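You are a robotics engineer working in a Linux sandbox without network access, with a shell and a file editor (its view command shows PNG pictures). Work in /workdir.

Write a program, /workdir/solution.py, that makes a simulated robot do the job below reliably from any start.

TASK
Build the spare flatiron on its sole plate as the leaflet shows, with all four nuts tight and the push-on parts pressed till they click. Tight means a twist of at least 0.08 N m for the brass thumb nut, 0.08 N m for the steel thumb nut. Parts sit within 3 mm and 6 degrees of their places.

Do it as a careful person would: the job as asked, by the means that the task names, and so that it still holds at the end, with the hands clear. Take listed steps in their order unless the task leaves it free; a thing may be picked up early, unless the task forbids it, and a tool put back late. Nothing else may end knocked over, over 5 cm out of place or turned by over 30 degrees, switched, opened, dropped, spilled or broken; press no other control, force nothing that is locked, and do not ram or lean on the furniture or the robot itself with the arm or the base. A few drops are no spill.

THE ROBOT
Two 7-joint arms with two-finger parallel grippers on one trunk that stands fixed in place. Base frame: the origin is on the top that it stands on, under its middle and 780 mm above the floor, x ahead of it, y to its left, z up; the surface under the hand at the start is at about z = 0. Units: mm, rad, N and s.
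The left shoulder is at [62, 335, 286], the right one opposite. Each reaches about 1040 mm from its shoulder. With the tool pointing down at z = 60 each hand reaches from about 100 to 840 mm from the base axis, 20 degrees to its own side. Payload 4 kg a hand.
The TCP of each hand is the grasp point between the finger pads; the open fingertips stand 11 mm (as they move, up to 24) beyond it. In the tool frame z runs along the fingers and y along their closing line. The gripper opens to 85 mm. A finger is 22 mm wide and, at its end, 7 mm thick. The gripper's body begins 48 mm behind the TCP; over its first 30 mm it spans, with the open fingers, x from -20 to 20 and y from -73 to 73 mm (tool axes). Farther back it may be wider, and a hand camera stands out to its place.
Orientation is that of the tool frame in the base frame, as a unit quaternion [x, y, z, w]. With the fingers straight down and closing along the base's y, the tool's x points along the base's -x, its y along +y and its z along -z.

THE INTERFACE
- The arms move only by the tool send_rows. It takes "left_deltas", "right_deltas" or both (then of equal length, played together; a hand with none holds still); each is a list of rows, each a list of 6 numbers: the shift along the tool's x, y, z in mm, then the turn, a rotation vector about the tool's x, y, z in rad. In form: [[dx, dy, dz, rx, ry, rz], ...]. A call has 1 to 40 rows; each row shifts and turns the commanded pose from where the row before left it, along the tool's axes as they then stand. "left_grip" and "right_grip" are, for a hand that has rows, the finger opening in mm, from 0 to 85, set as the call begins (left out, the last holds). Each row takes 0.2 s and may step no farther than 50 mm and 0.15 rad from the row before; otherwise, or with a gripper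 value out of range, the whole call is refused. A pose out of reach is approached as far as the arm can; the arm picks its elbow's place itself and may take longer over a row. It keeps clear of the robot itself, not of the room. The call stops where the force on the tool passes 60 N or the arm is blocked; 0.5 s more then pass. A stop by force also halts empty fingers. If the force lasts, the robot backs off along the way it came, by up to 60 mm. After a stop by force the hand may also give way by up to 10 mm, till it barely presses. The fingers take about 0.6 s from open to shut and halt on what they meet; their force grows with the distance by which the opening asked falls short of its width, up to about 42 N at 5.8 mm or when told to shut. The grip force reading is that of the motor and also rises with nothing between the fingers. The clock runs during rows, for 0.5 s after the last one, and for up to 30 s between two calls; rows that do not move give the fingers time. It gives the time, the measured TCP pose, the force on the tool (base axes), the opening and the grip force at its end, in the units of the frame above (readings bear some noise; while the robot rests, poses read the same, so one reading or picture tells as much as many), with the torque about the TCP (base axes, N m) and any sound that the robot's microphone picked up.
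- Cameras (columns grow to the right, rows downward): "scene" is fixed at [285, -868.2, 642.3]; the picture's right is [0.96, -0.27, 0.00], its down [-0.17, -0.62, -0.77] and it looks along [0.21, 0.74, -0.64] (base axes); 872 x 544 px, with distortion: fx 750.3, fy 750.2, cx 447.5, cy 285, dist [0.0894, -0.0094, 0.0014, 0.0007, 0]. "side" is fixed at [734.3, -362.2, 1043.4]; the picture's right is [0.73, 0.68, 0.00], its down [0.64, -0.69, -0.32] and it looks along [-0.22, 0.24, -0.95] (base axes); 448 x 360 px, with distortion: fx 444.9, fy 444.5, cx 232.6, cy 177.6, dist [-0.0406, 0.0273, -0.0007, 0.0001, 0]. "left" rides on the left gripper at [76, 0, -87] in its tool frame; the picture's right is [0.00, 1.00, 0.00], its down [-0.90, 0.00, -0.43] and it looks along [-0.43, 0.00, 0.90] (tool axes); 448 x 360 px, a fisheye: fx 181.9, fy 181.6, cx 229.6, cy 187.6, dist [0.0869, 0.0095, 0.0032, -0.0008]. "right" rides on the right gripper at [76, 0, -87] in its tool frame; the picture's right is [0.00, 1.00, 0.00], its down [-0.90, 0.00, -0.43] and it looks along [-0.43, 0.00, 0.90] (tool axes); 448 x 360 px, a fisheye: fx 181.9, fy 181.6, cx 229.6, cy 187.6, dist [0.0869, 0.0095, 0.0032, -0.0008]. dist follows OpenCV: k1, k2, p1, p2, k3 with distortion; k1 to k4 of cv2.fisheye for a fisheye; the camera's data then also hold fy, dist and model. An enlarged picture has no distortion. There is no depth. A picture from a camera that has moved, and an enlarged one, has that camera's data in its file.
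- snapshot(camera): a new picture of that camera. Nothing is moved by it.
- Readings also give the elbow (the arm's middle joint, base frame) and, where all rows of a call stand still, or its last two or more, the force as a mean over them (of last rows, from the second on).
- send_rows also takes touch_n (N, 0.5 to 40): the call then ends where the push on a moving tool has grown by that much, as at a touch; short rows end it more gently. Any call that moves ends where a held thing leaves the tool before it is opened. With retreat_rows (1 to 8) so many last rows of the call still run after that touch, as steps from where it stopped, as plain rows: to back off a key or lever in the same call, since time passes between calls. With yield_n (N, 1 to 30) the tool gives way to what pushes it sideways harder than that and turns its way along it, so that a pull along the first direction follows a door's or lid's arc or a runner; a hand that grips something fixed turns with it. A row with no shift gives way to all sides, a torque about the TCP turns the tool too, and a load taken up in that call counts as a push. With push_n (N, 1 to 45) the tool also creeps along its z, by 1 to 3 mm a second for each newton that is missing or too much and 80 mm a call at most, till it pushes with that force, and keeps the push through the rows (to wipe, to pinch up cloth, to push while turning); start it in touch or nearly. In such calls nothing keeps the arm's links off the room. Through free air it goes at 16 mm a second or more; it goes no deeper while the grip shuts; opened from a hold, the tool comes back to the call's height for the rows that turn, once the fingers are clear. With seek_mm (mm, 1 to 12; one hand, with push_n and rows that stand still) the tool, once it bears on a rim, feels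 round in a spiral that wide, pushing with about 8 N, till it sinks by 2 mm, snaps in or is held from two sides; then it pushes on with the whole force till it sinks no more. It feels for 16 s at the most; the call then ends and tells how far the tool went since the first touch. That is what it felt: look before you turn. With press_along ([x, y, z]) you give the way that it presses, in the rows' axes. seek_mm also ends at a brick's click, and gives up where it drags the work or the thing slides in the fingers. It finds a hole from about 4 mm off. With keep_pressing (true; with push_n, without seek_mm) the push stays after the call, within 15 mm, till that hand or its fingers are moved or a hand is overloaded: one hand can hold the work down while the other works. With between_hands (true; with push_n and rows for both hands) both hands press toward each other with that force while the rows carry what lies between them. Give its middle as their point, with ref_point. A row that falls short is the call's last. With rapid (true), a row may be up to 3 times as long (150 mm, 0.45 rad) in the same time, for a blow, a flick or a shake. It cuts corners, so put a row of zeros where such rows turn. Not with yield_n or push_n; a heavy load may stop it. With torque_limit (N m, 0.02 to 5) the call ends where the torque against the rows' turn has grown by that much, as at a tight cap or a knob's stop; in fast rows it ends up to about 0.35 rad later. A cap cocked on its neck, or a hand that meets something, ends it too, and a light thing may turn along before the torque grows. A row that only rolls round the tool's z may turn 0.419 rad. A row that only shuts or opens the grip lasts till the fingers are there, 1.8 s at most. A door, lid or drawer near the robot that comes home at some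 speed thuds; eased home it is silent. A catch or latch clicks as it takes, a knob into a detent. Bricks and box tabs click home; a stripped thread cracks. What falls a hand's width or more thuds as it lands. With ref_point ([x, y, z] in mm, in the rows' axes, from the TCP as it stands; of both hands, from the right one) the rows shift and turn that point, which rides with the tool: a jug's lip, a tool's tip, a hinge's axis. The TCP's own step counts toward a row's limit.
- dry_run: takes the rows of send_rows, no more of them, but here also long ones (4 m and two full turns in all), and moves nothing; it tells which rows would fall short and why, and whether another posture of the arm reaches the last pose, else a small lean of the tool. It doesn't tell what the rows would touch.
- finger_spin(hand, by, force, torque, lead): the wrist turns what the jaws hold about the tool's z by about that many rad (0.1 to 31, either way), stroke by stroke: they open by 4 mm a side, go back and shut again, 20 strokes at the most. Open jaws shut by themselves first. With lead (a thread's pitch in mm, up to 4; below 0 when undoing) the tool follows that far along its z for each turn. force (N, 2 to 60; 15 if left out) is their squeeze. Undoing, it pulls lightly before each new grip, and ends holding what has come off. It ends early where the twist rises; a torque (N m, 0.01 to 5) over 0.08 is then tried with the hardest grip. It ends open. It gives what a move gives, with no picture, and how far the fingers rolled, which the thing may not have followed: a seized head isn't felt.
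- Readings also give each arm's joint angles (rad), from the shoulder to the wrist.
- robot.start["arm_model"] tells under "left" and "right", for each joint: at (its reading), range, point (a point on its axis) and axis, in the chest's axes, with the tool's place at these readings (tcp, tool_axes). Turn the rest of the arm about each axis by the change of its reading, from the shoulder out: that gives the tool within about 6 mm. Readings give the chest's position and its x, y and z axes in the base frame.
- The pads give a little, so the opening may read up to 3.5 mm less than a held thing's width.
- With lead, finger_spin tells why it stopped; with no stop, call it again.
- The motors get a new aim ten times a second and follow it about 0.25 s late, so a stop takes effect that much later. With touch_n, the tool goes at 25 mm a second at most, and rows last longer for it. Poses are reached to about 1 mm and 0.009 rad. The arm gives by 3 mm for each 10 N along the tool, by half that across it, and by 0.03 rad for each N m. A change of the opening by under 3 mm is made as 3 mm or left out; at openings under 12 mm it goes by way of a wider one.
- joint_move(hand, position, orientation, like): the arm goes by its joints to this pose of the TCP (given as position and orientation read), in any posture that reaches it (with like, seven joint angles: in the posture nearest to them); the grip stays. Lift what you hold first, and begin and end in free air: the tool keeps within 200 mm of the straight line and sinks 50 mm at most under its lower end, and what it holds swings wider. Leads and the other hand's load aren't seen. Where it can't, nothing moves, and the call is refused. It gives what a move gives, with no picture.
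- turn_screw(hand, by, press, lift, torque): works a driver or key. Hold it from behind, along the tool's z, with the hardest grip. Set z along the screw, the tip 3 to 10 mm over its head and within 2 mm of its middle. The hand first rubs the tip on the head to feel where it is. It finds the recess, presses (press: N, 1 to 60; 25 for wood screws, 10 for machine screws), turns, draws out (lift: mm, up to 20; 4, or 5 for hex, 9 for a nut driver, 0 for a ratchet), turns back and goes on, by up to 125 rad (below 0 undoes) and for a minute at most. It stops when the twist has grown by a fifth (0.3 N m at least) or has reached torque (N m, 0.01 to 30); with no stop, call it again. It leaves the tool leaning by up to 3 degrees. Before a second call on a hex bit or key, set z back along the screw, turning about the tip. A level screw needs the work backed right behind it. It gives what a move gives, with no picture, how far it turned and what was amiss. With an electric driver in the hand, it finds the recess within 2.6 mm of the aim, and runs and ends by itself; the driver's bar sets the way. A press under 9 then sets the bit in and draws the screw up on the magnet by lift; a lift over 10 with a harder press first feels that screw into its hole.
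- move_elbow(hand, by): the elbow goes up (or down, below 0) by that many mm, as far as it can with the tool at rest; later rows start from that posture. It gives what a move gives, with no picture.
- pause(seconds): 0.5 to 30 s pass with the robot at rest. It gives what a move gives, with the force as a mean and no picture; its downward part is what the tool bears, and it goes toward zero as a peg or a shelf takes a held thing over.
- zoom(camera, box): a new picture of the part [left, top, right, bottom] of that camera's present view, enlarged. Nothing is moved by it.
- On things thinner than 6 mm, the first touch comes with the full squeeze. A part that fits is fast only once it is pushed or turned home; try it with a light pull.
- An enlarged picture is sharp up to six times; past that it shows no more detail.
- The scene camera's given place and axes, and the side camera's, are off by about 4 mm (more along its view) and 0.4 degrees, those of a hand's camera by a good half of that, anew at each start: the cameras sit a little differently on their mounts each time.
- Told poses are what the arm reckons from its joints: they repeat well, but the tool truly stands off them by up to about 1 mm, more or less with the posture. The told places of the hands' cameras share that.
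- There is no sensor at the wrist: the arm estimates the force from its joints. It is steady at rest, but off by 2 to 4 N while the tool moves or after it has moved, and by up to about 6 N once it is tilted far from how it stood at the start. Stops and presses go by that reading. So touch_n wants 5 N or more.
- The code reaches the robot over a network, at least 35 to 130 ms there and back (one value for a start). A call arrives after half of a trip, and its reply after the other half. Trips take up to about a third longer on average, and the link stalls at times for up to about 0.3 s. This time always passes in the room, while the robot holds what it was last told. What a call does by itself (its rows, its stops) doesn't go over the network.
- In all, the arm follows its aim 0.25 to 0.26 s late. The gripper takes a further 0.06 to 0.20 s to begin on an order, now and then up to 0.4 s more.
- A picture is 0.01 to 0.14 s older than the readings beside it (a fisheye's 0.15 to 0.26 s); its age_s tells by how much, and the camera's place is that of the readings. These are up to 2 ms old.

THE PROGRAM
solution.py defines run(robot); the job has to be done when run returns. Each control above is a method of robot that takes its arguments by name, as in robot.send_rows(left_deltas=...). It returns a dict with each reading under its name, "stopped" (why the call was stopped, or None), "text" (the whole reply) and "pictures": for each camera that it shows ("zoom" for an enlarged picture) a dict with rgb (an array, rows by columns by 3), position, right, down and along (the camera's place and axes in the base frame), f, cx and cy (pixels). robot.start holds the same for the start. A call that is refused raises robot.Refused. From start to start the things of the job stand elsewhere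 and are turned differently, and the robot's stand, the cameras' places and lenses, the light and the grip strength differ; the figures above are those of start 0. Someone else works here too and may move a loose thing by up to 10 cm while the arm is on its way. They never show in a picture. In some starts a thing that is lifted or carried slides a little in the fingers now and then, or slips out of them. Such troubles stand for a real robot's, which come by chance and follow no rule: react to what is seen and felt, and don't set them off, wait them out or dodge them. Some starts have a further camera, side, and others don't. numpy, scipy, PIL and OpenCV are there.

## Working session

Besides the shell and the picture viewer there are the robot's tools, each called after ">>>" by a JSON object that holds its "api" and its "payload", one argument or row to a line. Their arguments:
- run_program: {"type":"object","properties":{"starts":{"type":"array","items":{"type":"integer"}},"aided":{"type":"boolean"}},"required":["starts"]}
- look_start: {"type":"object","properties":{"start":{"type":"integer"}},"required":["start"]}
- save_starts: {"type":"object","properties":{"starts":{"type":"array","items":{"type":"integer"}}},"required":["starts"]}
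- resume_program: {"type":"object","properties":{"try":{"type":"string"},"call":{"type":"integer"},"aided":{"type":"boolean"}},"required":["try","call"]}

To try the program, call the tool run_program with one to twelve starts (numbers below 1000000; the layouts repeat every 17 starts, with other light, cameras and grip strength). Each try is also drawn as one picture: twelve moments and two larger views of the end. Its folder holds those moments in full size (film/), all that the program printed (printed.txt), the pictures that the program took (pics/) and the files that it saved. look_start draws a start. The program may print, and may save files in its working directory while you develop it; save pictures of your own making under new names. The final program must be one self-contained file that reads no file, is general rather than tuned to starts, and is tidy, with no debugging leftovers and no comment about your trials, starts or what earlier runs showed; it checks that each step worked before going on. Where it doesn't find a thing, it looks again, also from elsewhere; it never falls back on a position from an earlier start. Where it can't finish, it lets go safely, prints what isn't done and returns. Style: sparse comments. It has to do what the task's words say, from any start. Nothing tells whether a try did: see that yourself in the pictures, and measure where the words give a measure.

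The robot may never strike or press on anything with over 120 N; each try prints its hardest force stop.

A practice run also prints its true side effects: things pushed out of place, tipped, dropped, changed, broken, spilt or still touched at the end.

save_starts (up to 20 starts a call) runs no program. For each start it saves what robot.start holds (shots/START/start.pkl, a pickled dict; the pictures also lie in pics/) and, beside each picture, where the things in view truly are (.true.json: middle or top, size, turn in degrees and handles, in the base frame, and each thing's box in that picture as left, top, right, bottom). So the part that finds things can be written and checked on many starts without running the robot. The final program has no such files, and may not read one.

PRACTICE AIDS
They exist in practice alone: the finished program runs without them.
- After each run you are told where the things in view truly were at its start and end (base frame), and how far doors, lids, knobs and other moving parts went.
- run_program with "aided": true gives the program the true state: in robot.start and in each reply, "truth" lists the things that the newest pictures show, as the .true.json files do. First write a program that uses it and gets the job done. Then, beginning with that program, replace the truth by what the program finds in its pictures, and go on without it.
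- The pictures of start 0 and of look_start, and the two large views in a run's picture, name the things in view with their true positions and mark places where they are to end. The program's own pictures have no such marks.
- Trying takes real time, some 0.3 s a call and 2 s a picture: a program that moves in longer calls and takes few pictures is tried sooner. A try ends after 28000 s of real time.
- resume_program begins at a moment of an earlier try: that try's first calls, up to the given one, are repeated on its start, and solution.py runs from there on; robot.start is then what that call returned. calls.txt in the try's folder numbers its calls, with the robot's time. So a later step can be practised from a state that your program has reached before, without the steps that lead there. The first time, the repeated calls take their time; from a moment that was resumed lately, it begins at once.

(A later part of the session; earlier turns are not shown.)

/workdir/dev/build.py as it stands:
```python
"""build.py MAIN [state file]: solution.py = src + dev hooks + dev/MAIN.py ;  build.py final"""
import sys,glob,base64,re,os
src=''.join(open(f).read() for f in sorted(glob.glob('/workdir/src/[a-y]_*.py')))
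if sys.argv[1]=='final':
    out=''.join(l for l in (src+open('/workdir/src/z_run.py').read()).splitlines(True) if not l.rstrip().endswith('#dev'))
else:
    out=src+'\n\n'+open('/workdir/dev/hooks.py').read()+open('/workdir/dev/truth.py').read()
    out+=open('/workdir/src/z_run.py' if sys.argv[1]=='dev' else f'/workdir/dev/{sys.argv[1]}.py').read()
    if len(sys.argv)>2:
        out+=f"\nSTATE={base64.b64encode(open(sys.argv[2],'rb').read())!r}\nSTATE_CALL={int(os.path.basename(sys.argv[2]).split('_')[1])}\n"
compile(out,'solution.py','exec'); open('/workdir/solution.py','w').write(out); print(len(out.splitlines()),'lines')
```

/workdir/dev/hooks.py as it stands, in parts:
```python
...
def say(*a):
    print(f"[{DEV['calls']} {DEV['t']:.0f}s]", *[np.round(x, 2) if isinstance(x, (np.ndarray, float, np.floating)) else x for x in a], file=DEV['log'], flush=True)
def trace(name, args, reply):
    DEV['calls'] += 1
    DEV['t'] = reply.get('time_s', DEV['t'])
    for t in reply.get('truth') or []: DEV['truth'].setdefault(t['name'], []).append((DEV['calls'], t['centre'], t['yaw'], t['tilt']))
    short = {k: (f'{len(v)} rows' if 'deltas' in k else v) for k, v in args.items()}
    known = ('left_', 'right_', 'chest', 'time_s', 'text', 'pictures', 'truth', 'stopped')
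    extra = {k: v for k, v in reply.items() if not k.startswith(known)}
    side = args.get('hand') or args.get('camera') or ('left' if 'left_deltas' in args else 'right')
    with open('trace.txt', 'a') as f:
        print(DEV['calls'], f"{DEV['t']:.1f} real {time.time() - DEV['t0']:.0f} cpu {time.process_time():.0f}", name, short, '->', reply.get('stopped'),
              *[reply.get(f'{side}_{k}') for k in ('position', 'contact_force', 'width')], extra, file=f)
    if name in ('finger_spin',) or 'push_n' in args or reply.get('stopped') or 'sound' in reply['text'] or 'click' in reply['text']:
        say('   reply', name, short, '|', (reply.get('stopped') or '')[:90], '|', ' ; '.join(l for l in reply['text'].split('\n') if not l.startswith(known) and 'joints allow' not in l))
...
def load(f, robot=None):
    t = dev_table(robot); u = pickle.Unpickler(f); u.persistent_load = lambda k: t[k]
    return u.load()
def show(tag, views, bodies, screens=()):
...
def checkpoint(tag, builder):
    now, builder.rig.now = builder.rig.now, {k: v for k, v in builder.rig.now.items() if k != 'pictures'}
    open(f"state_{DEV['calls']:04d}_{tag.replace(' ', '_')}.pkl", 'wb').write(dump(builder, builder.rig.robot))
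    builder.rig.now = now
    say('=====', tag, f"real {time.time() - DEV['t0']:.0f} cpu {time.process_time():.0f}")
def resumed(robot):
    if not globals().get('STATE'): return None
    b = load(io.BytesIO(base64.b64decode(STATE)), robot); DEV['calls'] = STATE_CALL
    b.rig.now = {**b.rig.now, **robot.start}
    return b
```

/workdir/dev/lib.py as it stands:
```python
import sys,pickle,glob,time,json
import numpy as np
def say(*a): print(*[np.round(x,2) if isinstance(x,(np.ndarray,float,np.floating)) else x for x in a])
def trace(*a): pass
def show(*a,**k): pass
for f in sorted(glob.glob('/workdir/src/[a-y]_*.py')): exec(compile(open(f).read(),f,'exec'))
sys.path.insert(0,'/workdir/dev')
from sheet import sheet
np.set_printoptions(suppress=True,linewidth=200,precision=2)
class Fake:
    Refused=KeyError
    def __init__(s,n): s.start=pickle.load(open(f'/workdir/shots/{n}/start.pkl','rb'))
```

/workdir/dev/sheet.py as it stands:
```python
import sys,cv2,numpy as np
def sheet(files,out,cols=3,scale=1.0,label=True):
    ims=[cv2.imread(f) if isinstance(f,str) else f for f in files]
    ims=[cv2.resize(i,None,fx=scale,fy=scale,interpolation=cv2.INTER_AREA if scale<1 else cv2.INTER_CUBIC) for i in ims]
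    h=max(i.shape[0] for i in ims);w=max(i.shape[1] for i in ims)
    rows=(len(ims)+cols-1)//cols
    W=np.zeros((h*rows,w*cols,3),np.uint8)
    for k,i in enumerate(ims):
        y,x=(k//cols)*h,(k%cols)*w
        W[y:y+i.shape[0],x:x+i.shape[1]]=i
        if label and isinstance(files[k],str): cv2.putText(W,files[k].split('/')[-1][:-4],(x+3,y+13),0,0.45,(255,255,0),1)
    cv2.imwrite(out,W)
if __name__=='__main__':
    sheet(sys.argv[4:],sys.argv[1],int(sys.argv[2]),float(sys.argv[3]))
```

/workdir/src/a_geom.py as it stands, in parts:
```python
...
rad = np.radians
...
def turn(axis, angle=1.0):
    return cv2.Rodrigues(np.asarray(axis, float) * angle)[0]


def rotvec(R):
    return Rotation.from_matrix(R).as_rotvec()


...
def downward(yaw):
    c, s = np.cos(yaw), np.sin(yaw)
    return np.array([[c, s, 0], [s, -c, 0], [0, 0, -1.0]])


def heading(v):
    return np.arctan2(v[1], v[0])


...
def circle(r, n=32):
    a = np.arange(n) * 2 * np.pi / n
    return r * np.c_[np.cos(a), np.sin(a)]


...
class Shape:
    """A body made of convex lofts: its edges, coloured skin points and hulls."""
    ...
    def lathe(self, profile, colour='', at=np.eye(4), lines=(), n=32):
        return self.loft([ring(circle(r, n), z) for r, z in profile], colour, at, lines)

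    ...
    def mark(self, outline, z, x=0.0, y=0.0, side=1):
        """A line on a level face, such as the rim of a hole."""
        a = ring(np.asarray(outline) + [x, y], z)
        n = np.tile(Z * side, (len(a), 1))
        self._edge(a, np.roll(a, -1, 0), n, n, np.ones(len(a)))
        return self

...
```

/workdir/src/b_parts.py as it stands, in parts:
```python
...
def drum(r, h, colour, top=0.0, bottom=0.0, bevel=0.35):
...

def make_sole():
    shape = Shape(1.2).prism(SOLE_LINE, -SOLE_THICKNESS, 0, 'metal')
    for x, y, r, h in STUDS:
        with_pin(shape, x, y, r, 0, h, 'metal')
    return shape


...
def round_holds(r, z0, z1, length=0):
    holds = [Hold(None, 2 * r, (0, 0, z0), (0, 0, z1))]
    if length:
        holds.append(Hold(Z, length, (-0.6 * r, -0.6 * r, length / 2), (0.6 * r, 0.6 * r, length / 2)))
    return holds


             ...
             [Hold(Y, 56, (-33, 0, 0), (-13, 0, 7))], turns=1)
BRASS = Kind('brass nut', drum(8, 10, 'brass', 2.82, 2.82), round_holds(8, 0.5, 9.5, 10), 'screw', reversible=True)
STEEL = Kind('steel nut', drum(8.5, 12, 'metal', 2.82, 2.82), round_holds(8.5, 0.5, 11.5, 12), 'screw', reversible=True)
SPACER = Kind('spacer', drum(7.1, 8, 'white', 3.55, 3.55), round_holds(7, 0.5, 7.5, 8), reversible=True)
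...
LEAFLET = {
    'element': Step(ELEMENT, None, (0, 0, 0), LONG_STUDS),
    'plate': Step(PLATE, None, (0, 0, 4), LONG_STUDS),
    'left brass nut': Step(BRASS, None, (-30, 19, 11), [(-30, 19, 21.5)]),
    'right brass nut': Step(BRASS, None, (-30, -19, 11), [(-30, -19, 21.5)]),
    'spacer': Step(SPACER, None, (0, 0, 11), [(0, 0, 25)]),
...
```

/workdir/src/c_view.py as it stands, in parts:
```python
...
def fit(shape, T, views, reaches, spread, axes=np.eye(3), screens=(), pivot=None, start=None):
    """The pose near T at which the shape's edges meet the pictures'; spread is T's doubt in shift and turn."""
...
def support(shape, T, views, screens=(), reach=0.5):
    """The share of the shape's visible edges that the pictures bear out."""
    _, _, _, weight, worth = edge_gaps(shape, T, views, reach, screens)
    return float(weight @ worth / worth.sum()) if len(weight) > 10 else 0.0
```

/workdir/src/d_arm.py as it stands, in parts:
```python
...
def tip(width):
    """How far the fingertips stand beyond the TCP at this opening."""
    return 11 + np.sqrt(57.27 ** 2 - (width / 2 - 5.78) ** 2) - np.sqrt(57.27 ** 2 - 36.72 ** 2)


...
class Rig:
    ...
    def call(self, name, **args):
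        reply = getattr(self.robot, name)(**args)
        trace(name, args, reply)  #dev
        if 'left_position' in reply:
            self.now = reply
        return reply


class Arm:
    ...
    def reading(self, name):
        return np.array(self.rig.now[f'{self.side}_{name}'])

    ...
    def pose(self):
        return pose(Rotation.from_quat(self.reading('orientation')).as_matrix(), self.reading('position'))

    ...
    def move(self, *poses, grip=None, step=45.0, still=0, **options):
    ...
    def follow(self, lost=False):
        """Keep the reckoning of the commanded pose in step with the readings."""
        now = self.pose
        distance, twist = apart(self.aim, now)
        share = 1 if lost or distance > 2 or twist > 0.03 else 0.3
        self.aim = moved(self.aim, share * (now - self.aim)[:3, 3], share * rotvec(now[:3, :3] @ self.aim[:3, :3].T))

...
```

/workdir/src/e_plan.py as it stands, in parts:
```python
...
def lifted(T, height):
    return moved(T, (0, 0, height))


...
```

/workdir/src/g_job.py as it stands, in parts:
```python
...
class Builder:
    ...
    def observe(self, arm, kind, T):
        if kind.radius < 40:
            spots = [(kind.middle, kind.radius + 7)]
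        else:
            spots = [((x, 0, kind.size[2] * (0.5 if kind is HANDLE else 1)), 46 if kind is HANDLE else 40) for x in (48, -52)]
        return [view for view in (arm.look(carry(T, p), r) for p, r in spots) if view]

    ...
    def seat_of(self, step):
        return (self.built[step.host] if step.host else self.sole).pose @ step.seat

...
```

View /workdir/pics/s.png

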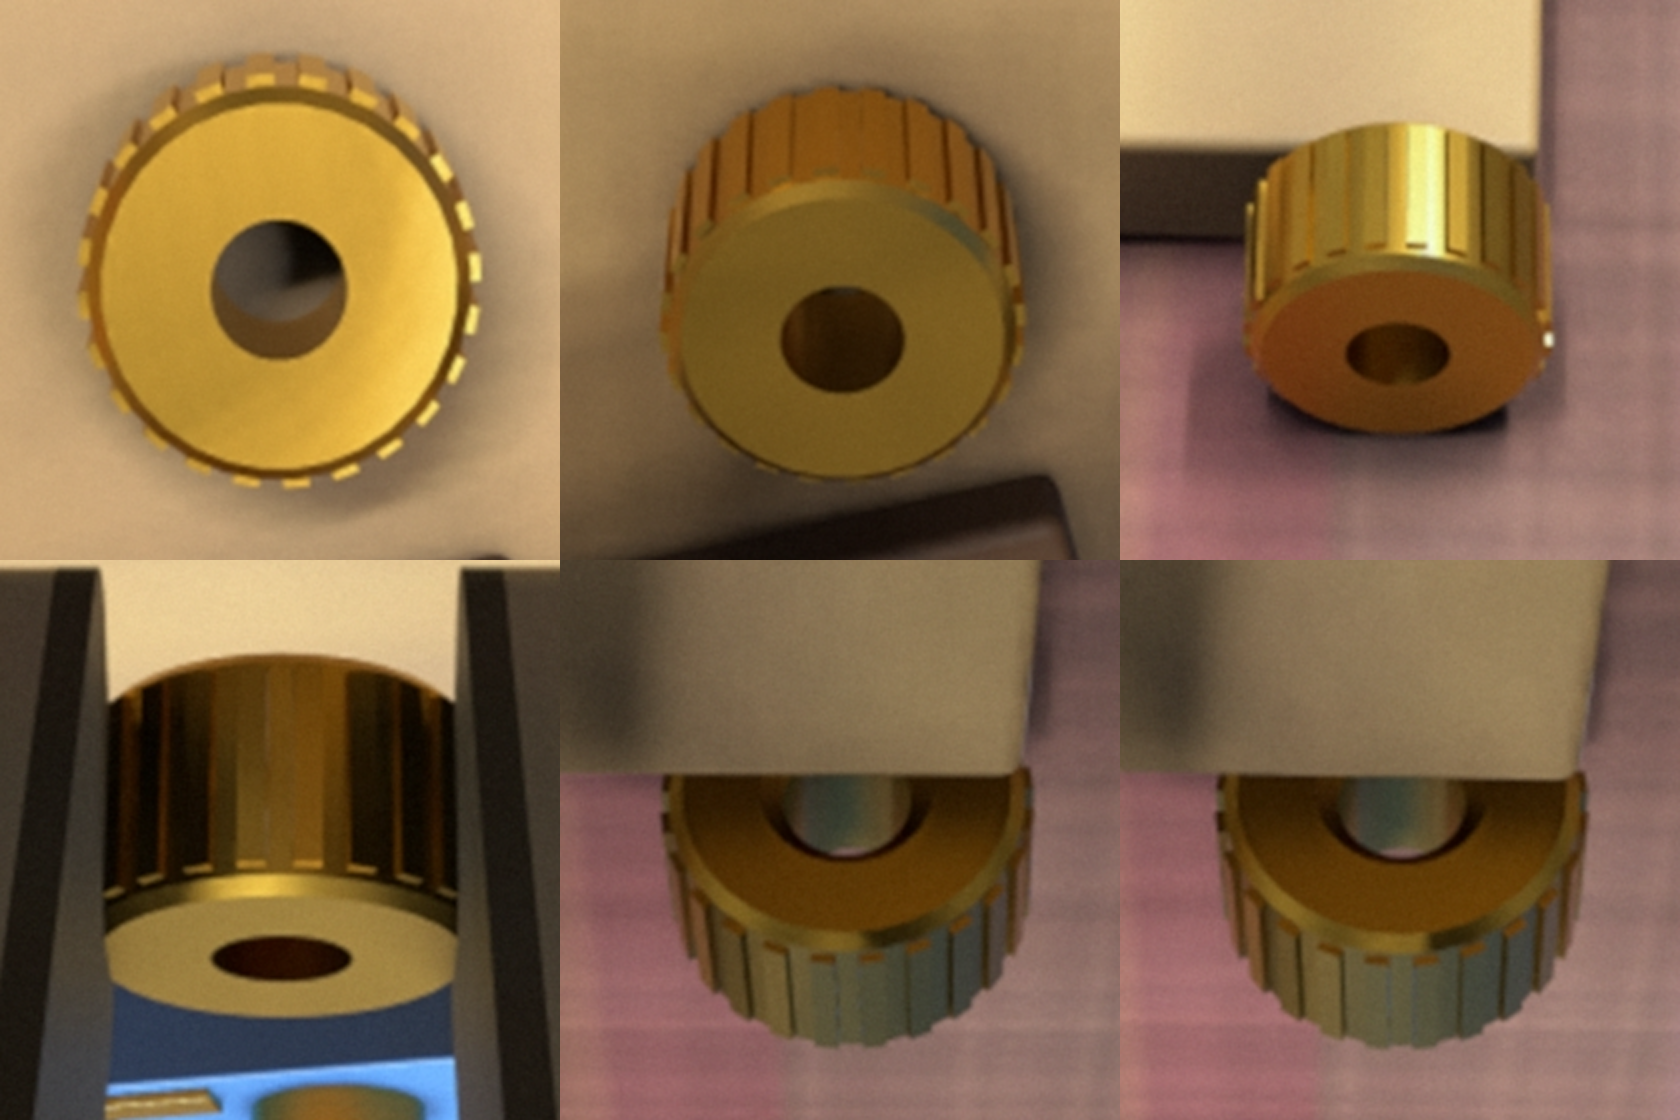

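```bash
cd /workdir && python3 - <<'EOF'
p='/workdir/src/b_parts.py'; s=open(p).read()
s=s.replace('''def make_sole():''','''def make_nut(r, h, colour):
    shape = Shape(0.7).lathe([(r - 0.6, 0), (r + 0.1, 0.7), (r + 0.1, h - 0.7), (r - 0.6, h)], colour, lines=(0, 3))
    return shape.mark(circle(2.82, 24), h).mark(circle(3.85, 24), 0, side=-1)


def make_sole():''')
s=s.replace("drum(8, 10, 'brass', 2.82, 2.82), round_holds(8, 0.5, 9.5, 10), 'screw', reversible=True)","make_nut(8, 10, 'brass'), round_holds(8, 0.5, 9.5, 10), 'screw')")
s=s.replace("drum(8.5, 12, 'metal', 2.82, 2.82), round_holds(8.5, 0.5, 11.5, 12), 'screw', reversible=True)","make_nut(8.5, 12, 'metal'), round_holds(8.5, 0.5, 11.5, 12), 'screw')")
open(p,'w').write(s)
EOF
cat > dev/x2.py <<'EOF'
def run(robot):
    B = resumed(robot)
    arm, step, kind = B.active, LEAFLET['left brass nut'], BRASS
    body = B.built['left brass nut']; body.shape = kind.shape
    home = B.seat_of(step)
    out = turn(Z, rad(45)) @ [26, 19, 0]
    def hub(T, a=0, up=0): return pose(downward(heading(out)) @ turn(Z, a), np.r_[T[:2, 3], home[2, 3] + 2 + tip(16) + up])
    def roll(A, a, b, rate, **k):
        n = int(np.ceil(abs(b - a) / rate))
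        rows = arm.rows([hub(A, a, k.pop('up', 0))], 5) + [[0, 0, 0, 0, 0, (b - a) / n]] * n + [[0.0] * 6] * k.pop('still', 0)
        r = B.rig.call('send_rows', **{f'{arm.side}_deltas': rows}, **k)
        arm.aim = arm.aim if r['stopped'] else pose(hub(A, b)[:3, :3], arm.aim[:3, 3] + arm.aim[:3, :3] @ rows[0][:3])
        arm.follow(r['stopped'])
        return r, rotvec(hub(A)[:3, :3].T @ arm.pose[:3, :3])[2]
    arm.move(hub(home, -1, 40), grip=24)
    at = -1
    for rate, limit, still in ((0.41, 0.06, 0), (0.41, 0.06, 0), (0.2, 0.06, 0), (0.41, 0.12, 0), (0.41, 1, 3), (0.05, 0.04, 3)):
        r, at = roll(home, at, 1, rate, torque_limit=limit, up=40, still=still)
        say('air', rate, limit, at, arm.reading('wrist_torque'), arm.pose[:3, 3])
        r, at = roll(home, at, -1, 0.41, up=40, still=still)
        say('back', at, arm.reading('wrist_torque'), arm.pose[:3, 3])
    def find():
        views = []
        for a in (1, -1):
            arm.move(hub(home, a, 22), still=3); views += B.observe(arm, kind, lifted(home, 2))
        T = fit(kind.shape, lifted(home, 3), views, (3, 2, 1.5, 1, 0.7, 0.5), [2, 2, 3, 1e-3, 1e-3, 1e-3])
        say('height', (T - home)[:3, 3], support(kind.shape, T, views), [t['centre'] + [t['yaw']] for t in B.rig.now.get('truth', []) if 'brass' in t['name']]); show('spin', views, [(body, T)])
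        return T
    A = find(); arm.move(hub(A, -1), step=8); at, total, stops = -1, 0, 0
    for k in range(24):
        r, now = roll(A, at, 1, 0.41, torque_limit=0.25, **{f'{arm.side}_grip': 0}); total += now - at; at = now
        say('stroke', k, total, (arm.pose - hub(A))[:3, 3], arm.reading('contact_force'), arm.reading('wrist_torque'), arm.width)
        stops += bool(r['stopped'])
        r, at = roll(A, at, -1, 0.41, **{f'{arm.side}_grip': 24})
        if k % 4 == 3 or stops:
            arm.move(hub(A, -1, 22)); A = find(); arm.move(hub(A, -1), step=8)
        if stops == 2: break
    arm.move(hub(A, -1, 30))
    checkpoint('end', B)
EOF
python3 dev/build.py x2 runs/010_start0/state_0098_end.pkl
```

```text
1435 lines
```

>>> {"api": "resume_program", "payload": {
  "try": "010_start0",
  "call": 98,
  "aided": true
}}

```text
start 0: the program crashed; ended at 137 s after 12 calls; force stops 0; side effects: none; picture: runs/011_start0/film.png
truly, at the start (base frame, mm): beige heating element middle [244.0, -152.0, 18.0], turned 45.0 degrees; black pressure plate middle [304.0, -212.0, 20.0], turned 45.0 degrees; white ceramic spacer middle [337.0, -335.0, 13.0], turned 78.0 degrees; blue thermostat middle [603.0, -173.0, 18.0], turned -135.0 degrees; brown terminal block middle [228.0, -281.0, 19.0], turned 79.0 degrees; shiny iron cover middle [618.0, 200.0, 29.0], turned 45.0 degrees; red iron deck middle [677.0, 125.0, 21.0], turned 45.0 degrees; brass thumb nut middle [342.0, -425.0, 7.0], turned -43.0 degrees; brass thumb nut middle [473.0, -131.0, 14.0], turned -100.0 degrees; yellow spindle middle [264.0, -375.0, 6.0], turned 78.0 degrees; green thermal fuse middle [525.0, -243.0, 16.0], turned -163.0 degrees; steel thumb nut middle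 [392.0, -366.0, 15.0], turned 103.0 degrees; steel thumb nut middle [452.0, -254.0, 15.0], turned 120.0 degrees; black temperature knob middle [408.0, -141.0, 15.0], turned -61.0 degrees; red iron handle middle [749.0, -26.0, 22.0], turned -129.0 degrees; small pilot bulb middle [616.0, 16.0, 15.0], turned -102.0 degrees
truly, at the end (base frame, mm): beige heating element middle [478.0, -23.0, 18.0], turned 45.0 degrees; black pressure plate middle [479.0, -24.0, 24.0], turned 45.0 degrees; white ceramic spacer middle [337.0, -335.0, 13.0], turned 78.0 degrees; blue thermostat middle [603.0, -173.0, 18.0], turned -135.0 degrees; brown terminal block middle [228.0, -281.0, 19.0], turned 79.0 degrees; shiny iron cover middle [618.0, 200.0, 29.0], turned 45.0 degrees; red iron deck middle [677.0, 125.0, 21.0], turned 45.0 degrees; brass thumb nut middle [342.0, -425.0, 7.0], turned -43.0 degrees; brass thumb nut middle [443.0, -31.0, 37.0], turned -51.0 degrees; yellow spindle middle [264.0, -375.0, 6.0], turned 78.0 degrees; green thermal fuse middle [525.0, -243.0, 16.0], turned -163.0 degrees; steel thumb nut middle [392.0, -366.0, 15.0], turned 103.0 degrees; steel thumb nut middle [452.0, -254.0, 15.0], turned 120.0 degrees; black temperature knob middle [408.0, -141.0, 15.0], turned -61.0 degrees; red iron handle middle [749.0, -26.0, 22.0], turned -129.0 degrees; small pilot bulb middle [615.0, 14.0, 15.0], turned -113.0 degrees
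Traceback (most recent call last):
  File "solution.py", line 1411, in run
    r, at = roll(home, at, 1, rate, torque_limit=limit, up=40, still=still)
            ~~~~^^^^^^^^^^^^^^^^^^^^^^^^^^^^^^^^^^^^^^^^^^^^^^^^^^^^^^^^^^^
  File "solution.py", line 1404, in roll
    r = B.rig.call('send_rows', **{f'{arm.side}_deltas': rows}, **k)
  File "solution.py", line 619, in call
    reply = getattr(self.robot, name)(**args)
Refused: the rows must be a list of 1 to 40 entries
```

```bash
cd /workdir && grep -v 'views #' runs/011_start0/log.txt | cut -c1-250
```

```text
[100 119s]    reply send_rows {'left_deltas': '11 rows', 'torque_limit': 0.06} | stopped in row 7 (left hand): the torque grew by the amount asked; the commanded pose is n | the left upper arm leant on something, up to 26 N
[100 119s] air 0.41 0.06 -0.91 [0.04 0.09 0.07] [443.8 -29.4  90.1]
[101 120s] back -1.0 [ 0.18  0.07 -0.06] [442.5 -32.4  92.5]
[102 121s]    reply send_rows {'left_deltas': '6 rows', 'torque_limit': 0.06} | stopped in row 3 (left hand): the torque grew by the amount asked; the commanded pose is n | 
[102 121s] air 0.41 0.06 -0.59 [ 0.1   0.39 -0.04] [442.6 -32.8  92. ]
[103 122s] back -1.0 [ 0.09 -0.08  0.03] [442.5 -32.9  92.8]
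[104 125s] air 0.2 0.06 1.0 [-0.2  -0.01 -0.06] [442.9 -33.4  92.4]
[105 128s] back -1.01 [0.09 0.03 0.17] [442.3 -32.8  92.8]
[106 130s]    reply send_rows {'left_deltas': '6 rows', 'torque_limit': 0.12} | stopped in row 5 (left hand): the torque grew by the amount asked; the commanded pose is n | 
[106 130s] air 0.41 0.12 -0.14 [ 0.01  0.11 -0.01] [443.6 -32.   92.4]
[107 132s] back -1.01 [ 0.   -0.02  0.04] [442.4 -33.4  92.3]
[108 134s] air 0.41 1 1.0 [-0.03 -0.09 -0.02] [443.  -33.   93.1]
[109 137s] back -1.0 [ 0.21  0.24 -0.04] [442.3 -33.6  92.9]
```

```bash
cd /workdir; head -4 runs/011_start0/trace.txt | cut -c1-500; grep -c leant runs/009_start0/trace.txt runs/010_start0/trace.txt; grep leant runs/009_start0/trace.txt | cut -c1-300; ls runs/011_start0/film; python3 - <<'EOF'
exec(open('/workdir/dev/lib.py').read())
s=pickle.load(open('/workdir/shots/0/start.pkl','rb'))
for k in ('left','right'):
    m=s['arm_model'][k]; print(k, np.array(m['point']), np.array(m['range']).T, m['tcp'])
EOF
```

```text
99 116.8 real 82 cpu 1 send_rows {'left_deltas': '15 rows', 'left_grip': 24.0} -> None [441.9, -37.4, 91.7] [-0.4, -0.3, 0.8] 22.7 {'left hand out of reach, approached as far as the arm can': 'row 11 (row 11: joint 7 at its end (1 is at the shoulder); short by 1.0 mm and 0.14 rad)', "left joints allow a turn about the tool's z of": [6.109, 0.0], 'the left upper arm leant on something, up to 22 N': ''}
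100 118.9 real 85 cpu 1 send_rows {'left_deltas': '11 rows', 'torque_limit': 0.06} -> stopped in row 7 (left hand): the torque grew by the amount asked; the commanded pose is now the measured one [443.8, -29.4, 90.1] [-0.2, -0.9, -1.0] 22.7 {"left joints allow a turn about the tool's z of": [6.283, -0.873], 'the left upper arm leant on something, up to 26 N': ''}
101 119.9 real 86 cpu 1 send_rows {'left_deltas': '2 rows'} -> None [442.5, -32.4, 92.5] [-0.4, -0.7, -0.7] 22.7 {"left joints allow a turn about the tool's z of": [6.283, -0.698]}
102 121.3 real 88 cpu 1 send_rows {'left_deltas': '6 rows', 'torque_limit': 0.06} -> stopped in row 3 (left hand): the torque grew by the amount asked; the commanded pose is now the measured one [442.6, -32.8, 92.0] [0.9, -0.2, -0.3] 22.7 {"left joints allow a turn about the tool's z of": [6.283, -1.222]}
runs/009_start0/trace.txt:0
runs/010_start0/trace.txt:0
00_75s.png
01_81s.png
02_87s.png
03_94s.png
04_101s.png
05_106s.png
06_106s.png
07_112s.png
08_119s.png
09_125s.png
10_134s.png
11_137s.png
left [[  60.   330.  -128.3]
 [  61.6  335.1    0. ]
 [ 140.6  317.2  194.3]
 [ 213.7  288.1  389.5]
 [ 370.2  153.1  361.7]
 [ 451.5   86.8  347.1]
 [ 451.6   86.7  179.6]] [[-3.05 -2.2  -3.05  0.03 -3.05 -2.04 -3.05]
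 [ 3.05  2.2   3.05  2.53  3.05  2.04  3.05]] [451.7, 86.6, 37.6]
right [[  60.  -330.  -128.3]
 [  64.7 -327.3    0. ]
 [ 123.2 -416.7  181.3]
 [ 172.1 -505.7  365.8]
 [ 305.4 -345.4  368.3]
 [ 375.2 -265.7  368. ]
 [ 375.1 -265.7  200.6]] [[-3.05 -2.2  -3.05  0.03 -3.05 -2.04 -3.05]
 [ 3.05  2.2   3.05  2.53  3.05  2.04  3.05]] [375.1, -265.7, 58.5]
```

View /workdir/runs/011_start0/film.png

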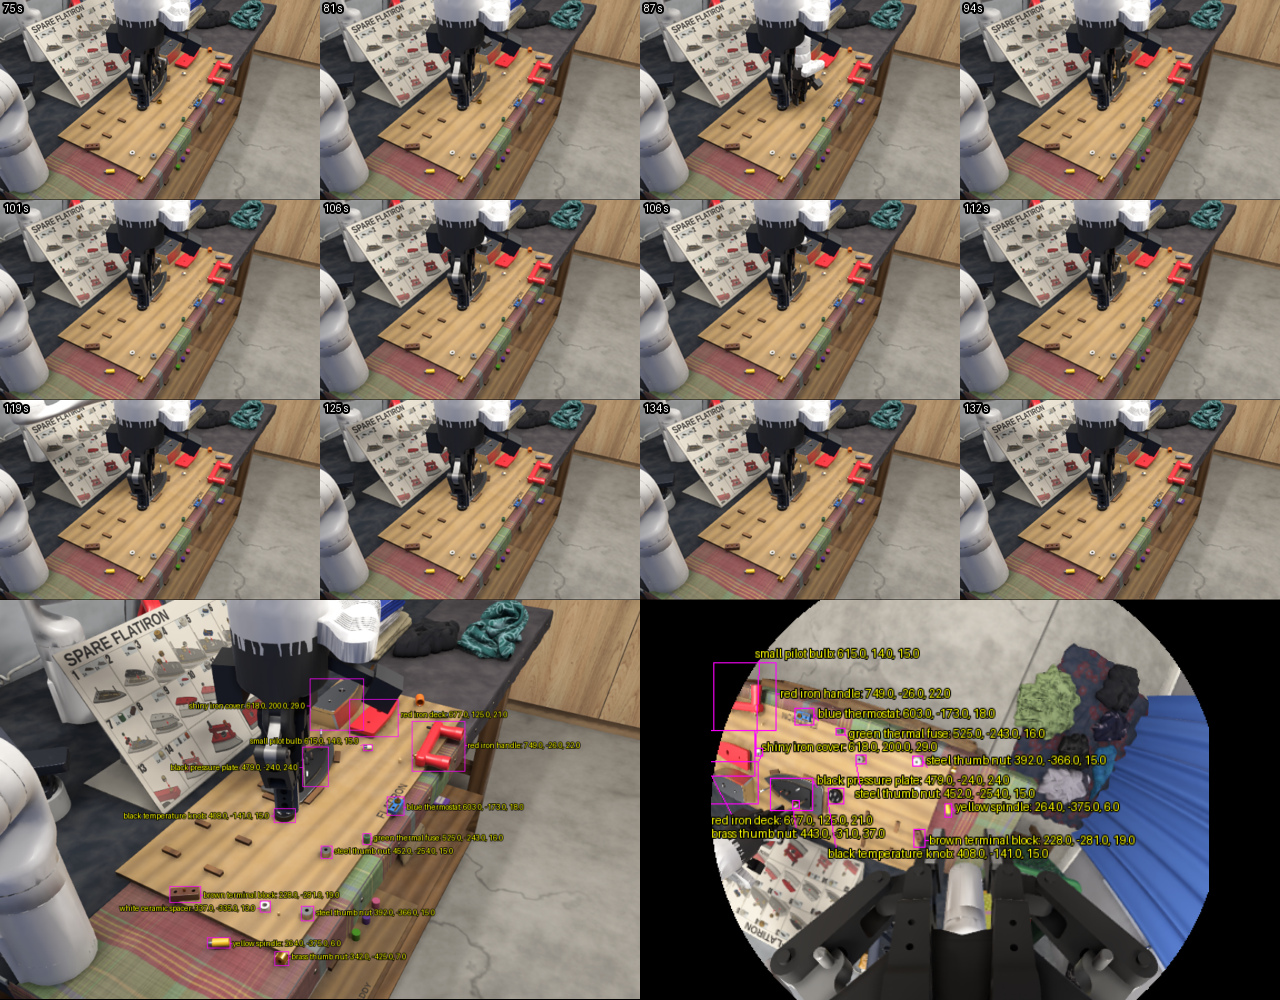

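```bash
cd /workdir
python3 - <<'EOF'
p='/workdir/dev/hooks.py'; s=open(p).read()
s=s.replace("for k in ('position', 'contact_force', 'width')], extra","for k in ('position', 'contact_force', 'width', 'joint angles', 'elbow')], extra")
s=s.replace("extra = {k: v for k, v in reply.items() if not k.startswith(known)}","extra = {k: v for k, v in reply.items() if not k.startswith(known) and 'joints allow' not in k and 'of its own' not in k}")
s=s.replace("or 'click' in reply['text']:","or any(w in reply['text'] for w in ('click', 'leant', 'out of reach', 'heard', 'thud')):")
open(p,'w').write(s)
p='/workdir/dev/x2.py'; s=open(p).read()
s=s.replace("out = turn(Z, rad(45)) @ [26, 19, 0]","out = -turn(Z, rad(45)) @ [26, 19, 0]")
s=s.replace("    arm.move(hub(home, -1, 40), grip=24)\n","""    say('start', arm.reading('joint angles'), arm.reading('elbow'), np.degrees(heading(arm.pose[:3, 0])))
    for a in (-1.5, -1):
        arm.move(hub(home, a, 40), grip=24)
        say('at', a, arm.reading('joint angles'), arm.reading('elbow'), np.degrees(heading(arm.pose[:3, 0])))
""")
s=s.replace("((0.41, 0.06, 0), (0.41, 0.06, 0), (0.2, 0.06, 0), (0.41, 0.12, 0), (0.41, 1, 3), (0.05, 0.04, 3))","((0.2, 0.03, 0), (0.3, 0.06, 0), (0.1, 0.02, 0), (0.1, 0.02, 0))")
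s=s.replace("arm.pose[:3, 3])","arm.pose[:3, 3], arm.reading('joint angles'), arm.reading('elbow'))")
s=s.replace("roll(A, at, 1, 0.41, torque_limit=0.25,","roll(A, at, 1, 0.2, torque_limit=0.12,")
open(p,'w').write(s)
EOF
python3 dev/build.py x2 runs/010_start0/state_0098_end.pkl
```

```text
1438 lines
```

>>> {"api": "resume_program", "payload": {
  "try": "010_start0",
  "call": 98,
  "aided": true
}}

```text
start 0: the program ran to its end; ended at 221 s after 52 calls; force stops 0; side effects: none; picture: runs/012_start0/film.png
truly, at the start (base frame, mm): beige heating element middle [244.0, -152.0, 18.0], turned 45.0 degrees; black pressure plate middle [304.0, -212.0, 20.0], turned 45.0 degrees; white ceramic spacer middle [337.0, -335.0, 13.0], turned 78.0 degrees; blue thermostat middle [603.0, -173.0, 18.0], turned -135.0 degrees; brown terminal block middle [228.0, -281.0, 19.0], turned 79.0 degrees; shiny iron cover middle [618.0, 200.0, 29.0], turned 45.0 degrees; red iron deck middle [677.0, 125.0, 21.0], turned 45.0 degrees; brass thumb nut middle [342.0, -425.0, 7.0], turned -43.0 degrees; brass thumb nut middle [473.0, -131.0, 14.0], turned -100.0 degrees; yellow spindle middle [264.0, -375.0, 6.0], turned 78.0 degrees; green thermal fuse middle [525.0, -243.0, 16.0], turned -163.0 degrees; steel thumb nut middle [392.0, -366.0, 15.0], turned 103.0 degrees; steel thumb nut middle [452.0, -254.0, 15.0], turned 120.0 degrees; black temperature knob middle [408.0, -141.0, 15.0], turned -61.0 degrees; red iron handle middle [749.0, -26.0, 22.0], turned -129.0 degrees; small pilot bulb middle [616.0, 16.0, 15.0], turned -102.0 degrees
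truly, at the end (base frame, mm): beige heating element middle [478.0, -23.0, 18.0], turned 45.0 degrees; black pressure plate middle [479.0, -24.0, 24.0], turned 45.0 degrees; white ceramic spacer middle [337.0, -335.0, 13.0], turned 78.0 degrees; blue thermostat middle [603.0, -173.0, 18.0], turned -135.0 degrees; brown terminal block middle [228.0, -281.0, 19.0], turned 79.0 degrees; shiny iron cover middle [618.0, 200.0, 29.0], turned 45.0 degrees; red iron deck middle [677.0, 125.0, 21.0], turned 45.0 degrees; brass thumb nut middle [342.0, -425.0, 7.0], turned -43.0 degrees; brass thumb nut middle [443.0, -31.0, 35.0], turned 44.0 degrees; yellow spindle middle [264.0, -375.0, 6.0], turned 78.0 degrees; green thermal fuse middle [525.0, -243.0, 16.0], turned -163.0 degrees; steel thumb nut middle [392.0, -366.0, 15.0], turned 103.0 degrees; steel thumb nut middle [452.0, -254.0, 15.0], turned 120.0 degrees; black temperature knob middle [408.0, -141.0, 15.0], turned -61.0 degrees; red iron handle middle [749.0, -26.0, 22.0], turned -129.0 degrees; small pilot bulb middle [615.0, 14.0, 15.0], turned -113.0 degrees
```

```bash
cd /workdir && grep -v 'views #' runs/012_start0/log.txt | cut -c1-230
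```

```text
[98 0s] start [ 1.19  0.84  0.76  1.53 -0.63  1.02 -2.11] [184.   37.9 563. ] 105.6
[99 115s] at -1.5 [ 1.12  0.8   0.62  1.53 -0.51  0.97 -1.65] [198.1  59.  577. ] 74.06
[100 118s] at -1 [ 0.81  0.73  0.08  1.51 -0.07  0.9   0.02] [258.9 130.1 598.1] -41.22
[101 121s]    reply send_rows {'left_deltas': '11 rows', 'torque_limit': 0.03} | stopped in row 10 (left hand): the torque grew by the amount asked; the commanded pose is  | 
[101 121s] air 0.2 0.03 0.37 [ 0.16  0.01 -0.07] [442.5 -32.3  92.7] [ 0.59  0.76 -0.28  1.5   0.24  0.92  1.15] [302. 174. 592.]
[102 122s] back -1.0 [ 0.17 -0.02  0.  ] [442.2 -34.1  92.9] [ 1.17  0.82  0.71  1.52 -0.6   1.02  0.44] [189.3  46.9 568.9]
[103 124s]    reply send_rows {'left_deltas': '8 rows', 'torque_limit': 0.06} | stopped in row 3 (left hand): the torque grew by the amount asked; the commanded pose is n | 
[103 124s] air 0.3 0.06 -0.82 [0.05 0.1  0.05] [443.6 -32.1  92.9] [ 1.08  0.78  0.57  1.52 -0.47  0.97  0.52] [206.1  68.  582. ]
[104 125s] back -1.0 [0.26 0.1  0.04] [441.5 -32.9  92.8] [ 1.11  0.79  0.61  1.52 -0.5   0.99  0.37] [199.9  63.  578.9]
[105 126s]    reply send_rows {'left_deltas': '21 rows', 'torque_limit': 0.02} | stopped in row 5 (left hand): the torque grew by the amount asked; the commanded pose is n | 
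[105 126s] air 0.1 0.02 -0.82 [0.04 0.24 0.03] [442.2 -33.3  93. ] [ 1.08  0.78  0.55  1.52 -0.45  0.97  0.51] [207.  70. 583.]
[106 127s] back -1.0 [0.05 0.04 0.2 ] [443.2 -32.4  92.6] [ 1.09  0.78  0.58  1.53 -0.49  0.98  0.36] [204.1  67.  581. ]
[107 133s]    reply send_rows {'left_deltas': '22 rows', 'torque_limit': 0.02} | stopped in row 22 (left hand): the torque grew by the amount asked; the commanded pose is  | 
[107 133s] air 0.1 0.02 1.0 [ 0.19  0.05 -0.11] [442.9 -33.6  93. ] [ 0.8   0.73  0.07  1.52 -0.06  0.89  2.02] [259. 132. 599.]
[108 135s] back -1.0 [0.   0.14 0.01] [443.1 -33.1  92.8] [ 1.28  0.91  0.96  1.53 -0.8   1.13  0.58] [164.   11.1 540.1]
[112 143s] height [0.61 1.96 5.66] 0.75 [[342.0, -425.0, 7.0, -43.0], [443.0, -31.0, 37.0, -51.0]]
[114 147s] stroke 0 2.01 [ 0.34 -0.27 -0.16] [-0.2 -0.6  1. ] [ 0.03 -0.01  0.11] 15.7
[116 154s] stroke 1 4.01 [-0.26 -0.37 -0.36] [ 1.2 -1.5  0.1] [0.16 0.19 0.03] 15.7
[118 160s]    reply send_rows {'left_deltas': '12 rows', 'torque_limit': 0.12, 'left_grip': 0} | stopped in row 11 (left hand): the torque grew by the amount asked; the commanded pose is  | 
[118 160s] stroke 2 5.46 [ 0.24 -0.27  0.04] [ 0.4 -0.3  0.5] [ 0.16  0.12 -0.03] 15.7
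[124 171s] height [0.66 1.51 4.66] 0.76 [[342.0, -425.0, 7.0, -43.0], [443.0, -31.0, 36.0, -4.0]]
[126 175s] stroke 3 7.46 [ 0.5  -0.03 -0.06] [-0.3 -0.3  0.4] [0.01 0.04 0.1 ] 15.7
[132 187s] height [0.61 1.6  4.49] 0.76 [[342.0, -425.0, 7.0, -43.0], [443.0, -31.0, 36.0, -119.0]]
[134 192s] stroke 4 9.46 [ 0.04 -0.12  0.14] [-0.1 -1.8  0.5] [0.28 0.17 0.02] 15.1
[140 203s] height [0.66 1.33 4.28] 0.77 [[342.0, -425.0, 7.0, -43.0], [443.0, -31.0, 36.0, 133.0]]
[142 207s]    reply send_rows {'left_deltas': '12 rows', 'torque_limit': 0.12, 'left_grip': 0} | stopped in row 11 (left hand): the torque grew by the amount asked; the commanded pose is  | 
[142 207s] stroke 5 11.03 [ 0.29  0.35 -0.06] [ 0.2 -0.7 -0.1] [0.05 0.01 0.2 ] 16.0
[148 219s] height [0.54 1.43 3.9 ] 0.75 [[342.0, -425.0, 7.0, -43.0], [443.0, -31.0, 35.0, 44.0]]
[150 221s] ===== end real 208 cpu 1
```

```bash
cd /workdir && grep send_rows runs/012_start0/trace.txt | sed -n '11,40p' | sed -E "s/real [0-9]+ cpu [0-9]+ send_rows//; s/stopped in.*measured one/STOP/" | cut -c1-230; grep -E "send_rows|joint_move" runs/009_start0/trace.txt | head -3 | cut -c1-200
```

```text
109 139.1  {'left_deltas': '17 rows'} -> None [442.9, -33.1, 75.7] [-0.1, -0.8, 0.3] 22.7 [1.033, 0.791, 0.466, 1.538, -0.412, 0.909, 2.292] [219.9, 73.8, 579.9] {}
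111 143.2  {'left_deltas': '17 rows'} -> None [442.5, -32.6, 75.0] [-1.0, -0.8, 0.3] 22.7 [1.265, 0.929, 0.93, 1.545, -0.805, 1.093, 0.592] [170.0, 8.1, 533.9] {}
113 144.5  {'left_deltas': '3 rows'} -> None [443.6, -31.2, 52.9] [-0.2, -1.7, 2.0] 22.7 [1.257, 0.963, 0.918, 1.56, -0.845, 1.059, 0.621] [175.0, 1.1, 522.0] {}
114 147.3  {'left_deltas': '11 rows', 'torque_limit': 0.12, 'left_grip': 0} -> None [443.7, -31.4, 52.9] [-0.2, -0.6, 1.0] 15.7 [1.016, 0.822, 0.445, 1.56, -0.431, 0.855, 2.32] [229.0, 68.9, 570.0] {}
115 149.8  {'left_deltas': '6 rows', 'left_grip': 24} -> None [443.5, -31.6, 53.2] [0.7, -0.8, 0.9] 24.4 [1.363, 1.108, 1.206, 1.569, -1.08, 1.248, 0.757] [147.1, -38.9, 468.0] {}
116 153.5  {'left_deltas': '12 rows', 'torque_limit': 0.12, 'left_grip': 0} -> None [443.1, -31.5, 52.7] [1.2, -1.5, 0.1] 15.7 [1.222, 0.929, 0.834, 1.566, -0.777, 1.005, 2.571] [183.0, 12.9, 534.0] {}
117 157.2  {'left_deltas': '6 rows', 'left_grip': 24} -> None [443.4, -31.2, 54.0] [-0.2, -2.2, -0.4] 24.4 [1.381, 1.154, 1.281, 1.567, -1.136, 1.311, 0.791] [143.0, -48.0, 450.9] {}
118 159.9  {'left_deltas': '12 rows', 'torque_limit': 0.12, 'left_grip': 0} -> STOP [443.6, -31.4, 53.1] [0.4, -0.3, 0.5] 15.7 [1.316, 1.028, 1.061, 1.567, -0.963, 1.14, 2.143] [159.9, -18.8, 498.0] {}
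119 162.0  {'left_deltas': '5 rows', 'left_grip': 24} -> None [443.1, -31.3, 52.9] [0.7, -0.1, 0.2] 24.1 [1.389, 1.171, 1.306, 1.569, -1.154, 1.326, 0.798] [140.0, -51.8, 444.0] {}
120 162.8  {'left_deltas': '1 rows'} -> None [443.7, -30.8, 74.9] [0.9, -1.2, -0.2] 24.1 [1.393, 1.133, 1.321, 1.555, -1.114, 1.349, 0.782] [138.0, -45.8, 459.0] {}
121 166.8  {'left_deltas': '17 rows'} -> None [443.1, -33.2, 75.5] [0.2, -0.6, 0.4] 24.1 [1.295, 0.956, 1.002, 1.552, -0.871, 1.127, 2.634] [163.1, -0.9, 523.9] {}
123 170.8  {'left_deltas': '17 rows'} -> None [442.8, -32.8, 75.0] [-0.5, -1.4, -0.6] 24.1 [1.396, 1.14, 1.33, 1.553, -1.124, 1.36, 0.782] [137.0, -46.9, 455.9] {}
125 172.1  {'left_deltas': '3 rows'} -> None [443.4, -31.2, 53.2] [0.2, 0.4, 0.6] 24.1 [1.388, 1.166, 1.299, 1.571, -1.15, 1.321, 0.799] [141.2, -50.9, 445.9] {}
126 175.2  {'left_deltas': '12 rows', 'torque_limit': 0.12, 'left_grip': 0} -> None [443.9, -31.6, 53.0] [-0.3, -0.3, 0.4] 15.7 [1.29, 0.995, 0.991, 1.566, -0.909, 1.096, 2.66] [167.1, -10.0, 510.0] {}
127 178.1  {'left_deltas': '6 rows', 'left_grip': 24} -> None [442.7, -31.9, 53.4] [0.6, -0.4, -0.6] 24.4 [1.395, 1.185, 1.328, 1.573, -1.176, 1.347, 0.806] [139.1, -54.1, 439.0] {}
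128 178.8  {'left_deltas': '1 rows'} -> None [443.4, -31.5, 75.1] [0.1, -1.0, 0.3] 24.4 [1.396, 1.147, 1.344, 1.557, -1.138, 1.37, 0.794] [136.9, -47.9, 453.0] {}
129 182.8  {'left_deltas': '17 rows'} -> None [443.0, -32.8, 75.0] [0.5, -0.7, -0.8] 24.4 [1.304, 0.969, 1.026, 1.552, -0.89, 1.143, 2.642] [161.0, -5.1, 519.9] {}
131 186.8  {'left_deltas': '17 rows'} -> None [442.5, -33.0, 75.1] [-0.6, -1.9, 0.9] 24.4 [1.401, 1.159, 1.36, 1.552, -1.145, 1.386, 0.787] [134.9, -51.0, 449.0] {}
133 188.2  {'left_deltas': '3 rows'} -> None [443.3, -31.6, 52.7] [0.1, -2.0, 0.4] 24.4 [1.393, 1.185, 1.326, 1.567, -1.171, 1.346, 0.803] [140.0, -54.1, 437.9] {}
134 191.7  {'left_deltas': '12 rows', 'torque_limit': 0.12, 'left_grip': 0} -> None [443.4, -31.6, 53.2] [-0.1, -1.8, 0.5] 15.1 [1.307, 1.014, 1.035, 1.569, -0.942, 1.121, 2.684] [162.1, -15.1, 503.9] {}
135 194.4  {'left_deltas': '6 rows', 'left_grip': 24} -> None [443.1, -31.8, 53.1] [-0.7, -0.1, 0.5] 24.1 [1.398, 1.203, 1.353, 1.567, -1.192, 1.37, 0.813] [138.1, -57.0, 432.0] {}
136 195.2  {'left_deltas': '1 rows'} -> None [443.5, -31.5, 75.9] [0.3, 0.7, -1.4] 24.1 [1.4, 1.162, 1.368, 1.553, -1.15, 1.393, 0.801] [136.0, -51.2, 447.0] {}
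137 199.1  {'left_deltas': '17 rows'} -> None [443.1, -33.4, 75.5] [0.8, -0.9, -0.2] 24.1 [1.318, 0.986, 1.065, 1.552, -0.92, 1.166, 2.662] [157.0, -11.1, 512.9] {}
139 203.2  {'left_deltas': '17 rows'} -> None [443.4, -33.4, 75.7] [0.2, -0.8, 0.8] 24.1 [1.405, 1.171, 1.377, 1.552, -1.161, 1.401, 0.798] [134.9, -53.1, 443.9] {}
141 204.5  {'left_deltas': '3 rows'} -> None [443.3, -31.7, 53.4] [0.5, -0.3, 0.3] 24.1 [1.398, 1.197, 1.346, 1.569, -1.187, 1.361, 0.813] [138.0, -56.1, 434.0] {}
142 207.4  {'left_deltas': '12 rows', 'torque_limit': 0.12, 'left_grip': 0} -> STOP [443.7, -31.4, 53.0] [0.2, -0.7, -0.1] 16.0 [1.344, 1.075, 1.145, 1.566, -1.028, 1.203, 2.299] [152.9, -31.0, 481.0] {}
143 209.8  {'left_deltas': '5 rows', 'left_grip': 24} -> None [443.3, -31.8, 53.4] [0.2, -0.5, -1.2] 23.5 [1.405, 1.218, 1.377, 1.569, -1.21, 1.389, 0.819] [136.1, -60.0, 425.1] {}
144 210.6  {'left_deltas': '1 rows'} -> None [443.8, -32.1, 75.2] [-0.2, -0.9, -1.3] 23.5 [1.407, 1.18, 1.393, 1.557, -1.171, 1.408, 0.805] [134.0, -54.1, 440.1] {}
145 214.6  {'left_deltas': '17 rows'} -> None [441.9, -32.9, 75.1] [-0.1, -1.1, 0.5] 23.5 [1.339, 1.005, 1.11, 1.562, -0.958, 1.189, 2.69] [150.9, -17.1, 506.0] {}
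147 218.6  {'left_deltas': '17 rows'} -> None [442.3, -32.7, 74.6] [0.4, -1.8, -1.4] 23.5 [1.41, 1.182, 1.393, 1.559, -1.175, 1.41, 0.808] [133.4, -55.0, 439.9] {}
1 1.6 real 1 cpu 1 send_rows {'right_deltas': '5 rows', 'right_grip': 85.0} -> None [375.1, -265.6, 344.3] [0.0, 0.1, 0.0] 85.1 {"right joints allow a turn about the tool's z of": [6.283, -1.222]}
4 3.7 real 3 cpu 1 send_rows {'right_deltas': '5 rows', 'right_grip': 55.0} -> None [375.1, -265.6, 344.3] [-0.4, 0.1, -0.1] 55.2 {"right joints allow a turn about the tool's z of": [6.283, -1.222]}
7 5.8 real 5 cpu 1 send_rows {'right_deltas': '5 rows', 'right_grip': 25.0} -> None [375.1, -265.6, 344.3] [0.1, 0.0, -0.1] 25.2 {"right joints allow a turn about the tool's z of": [6.283, -1.222]}
```

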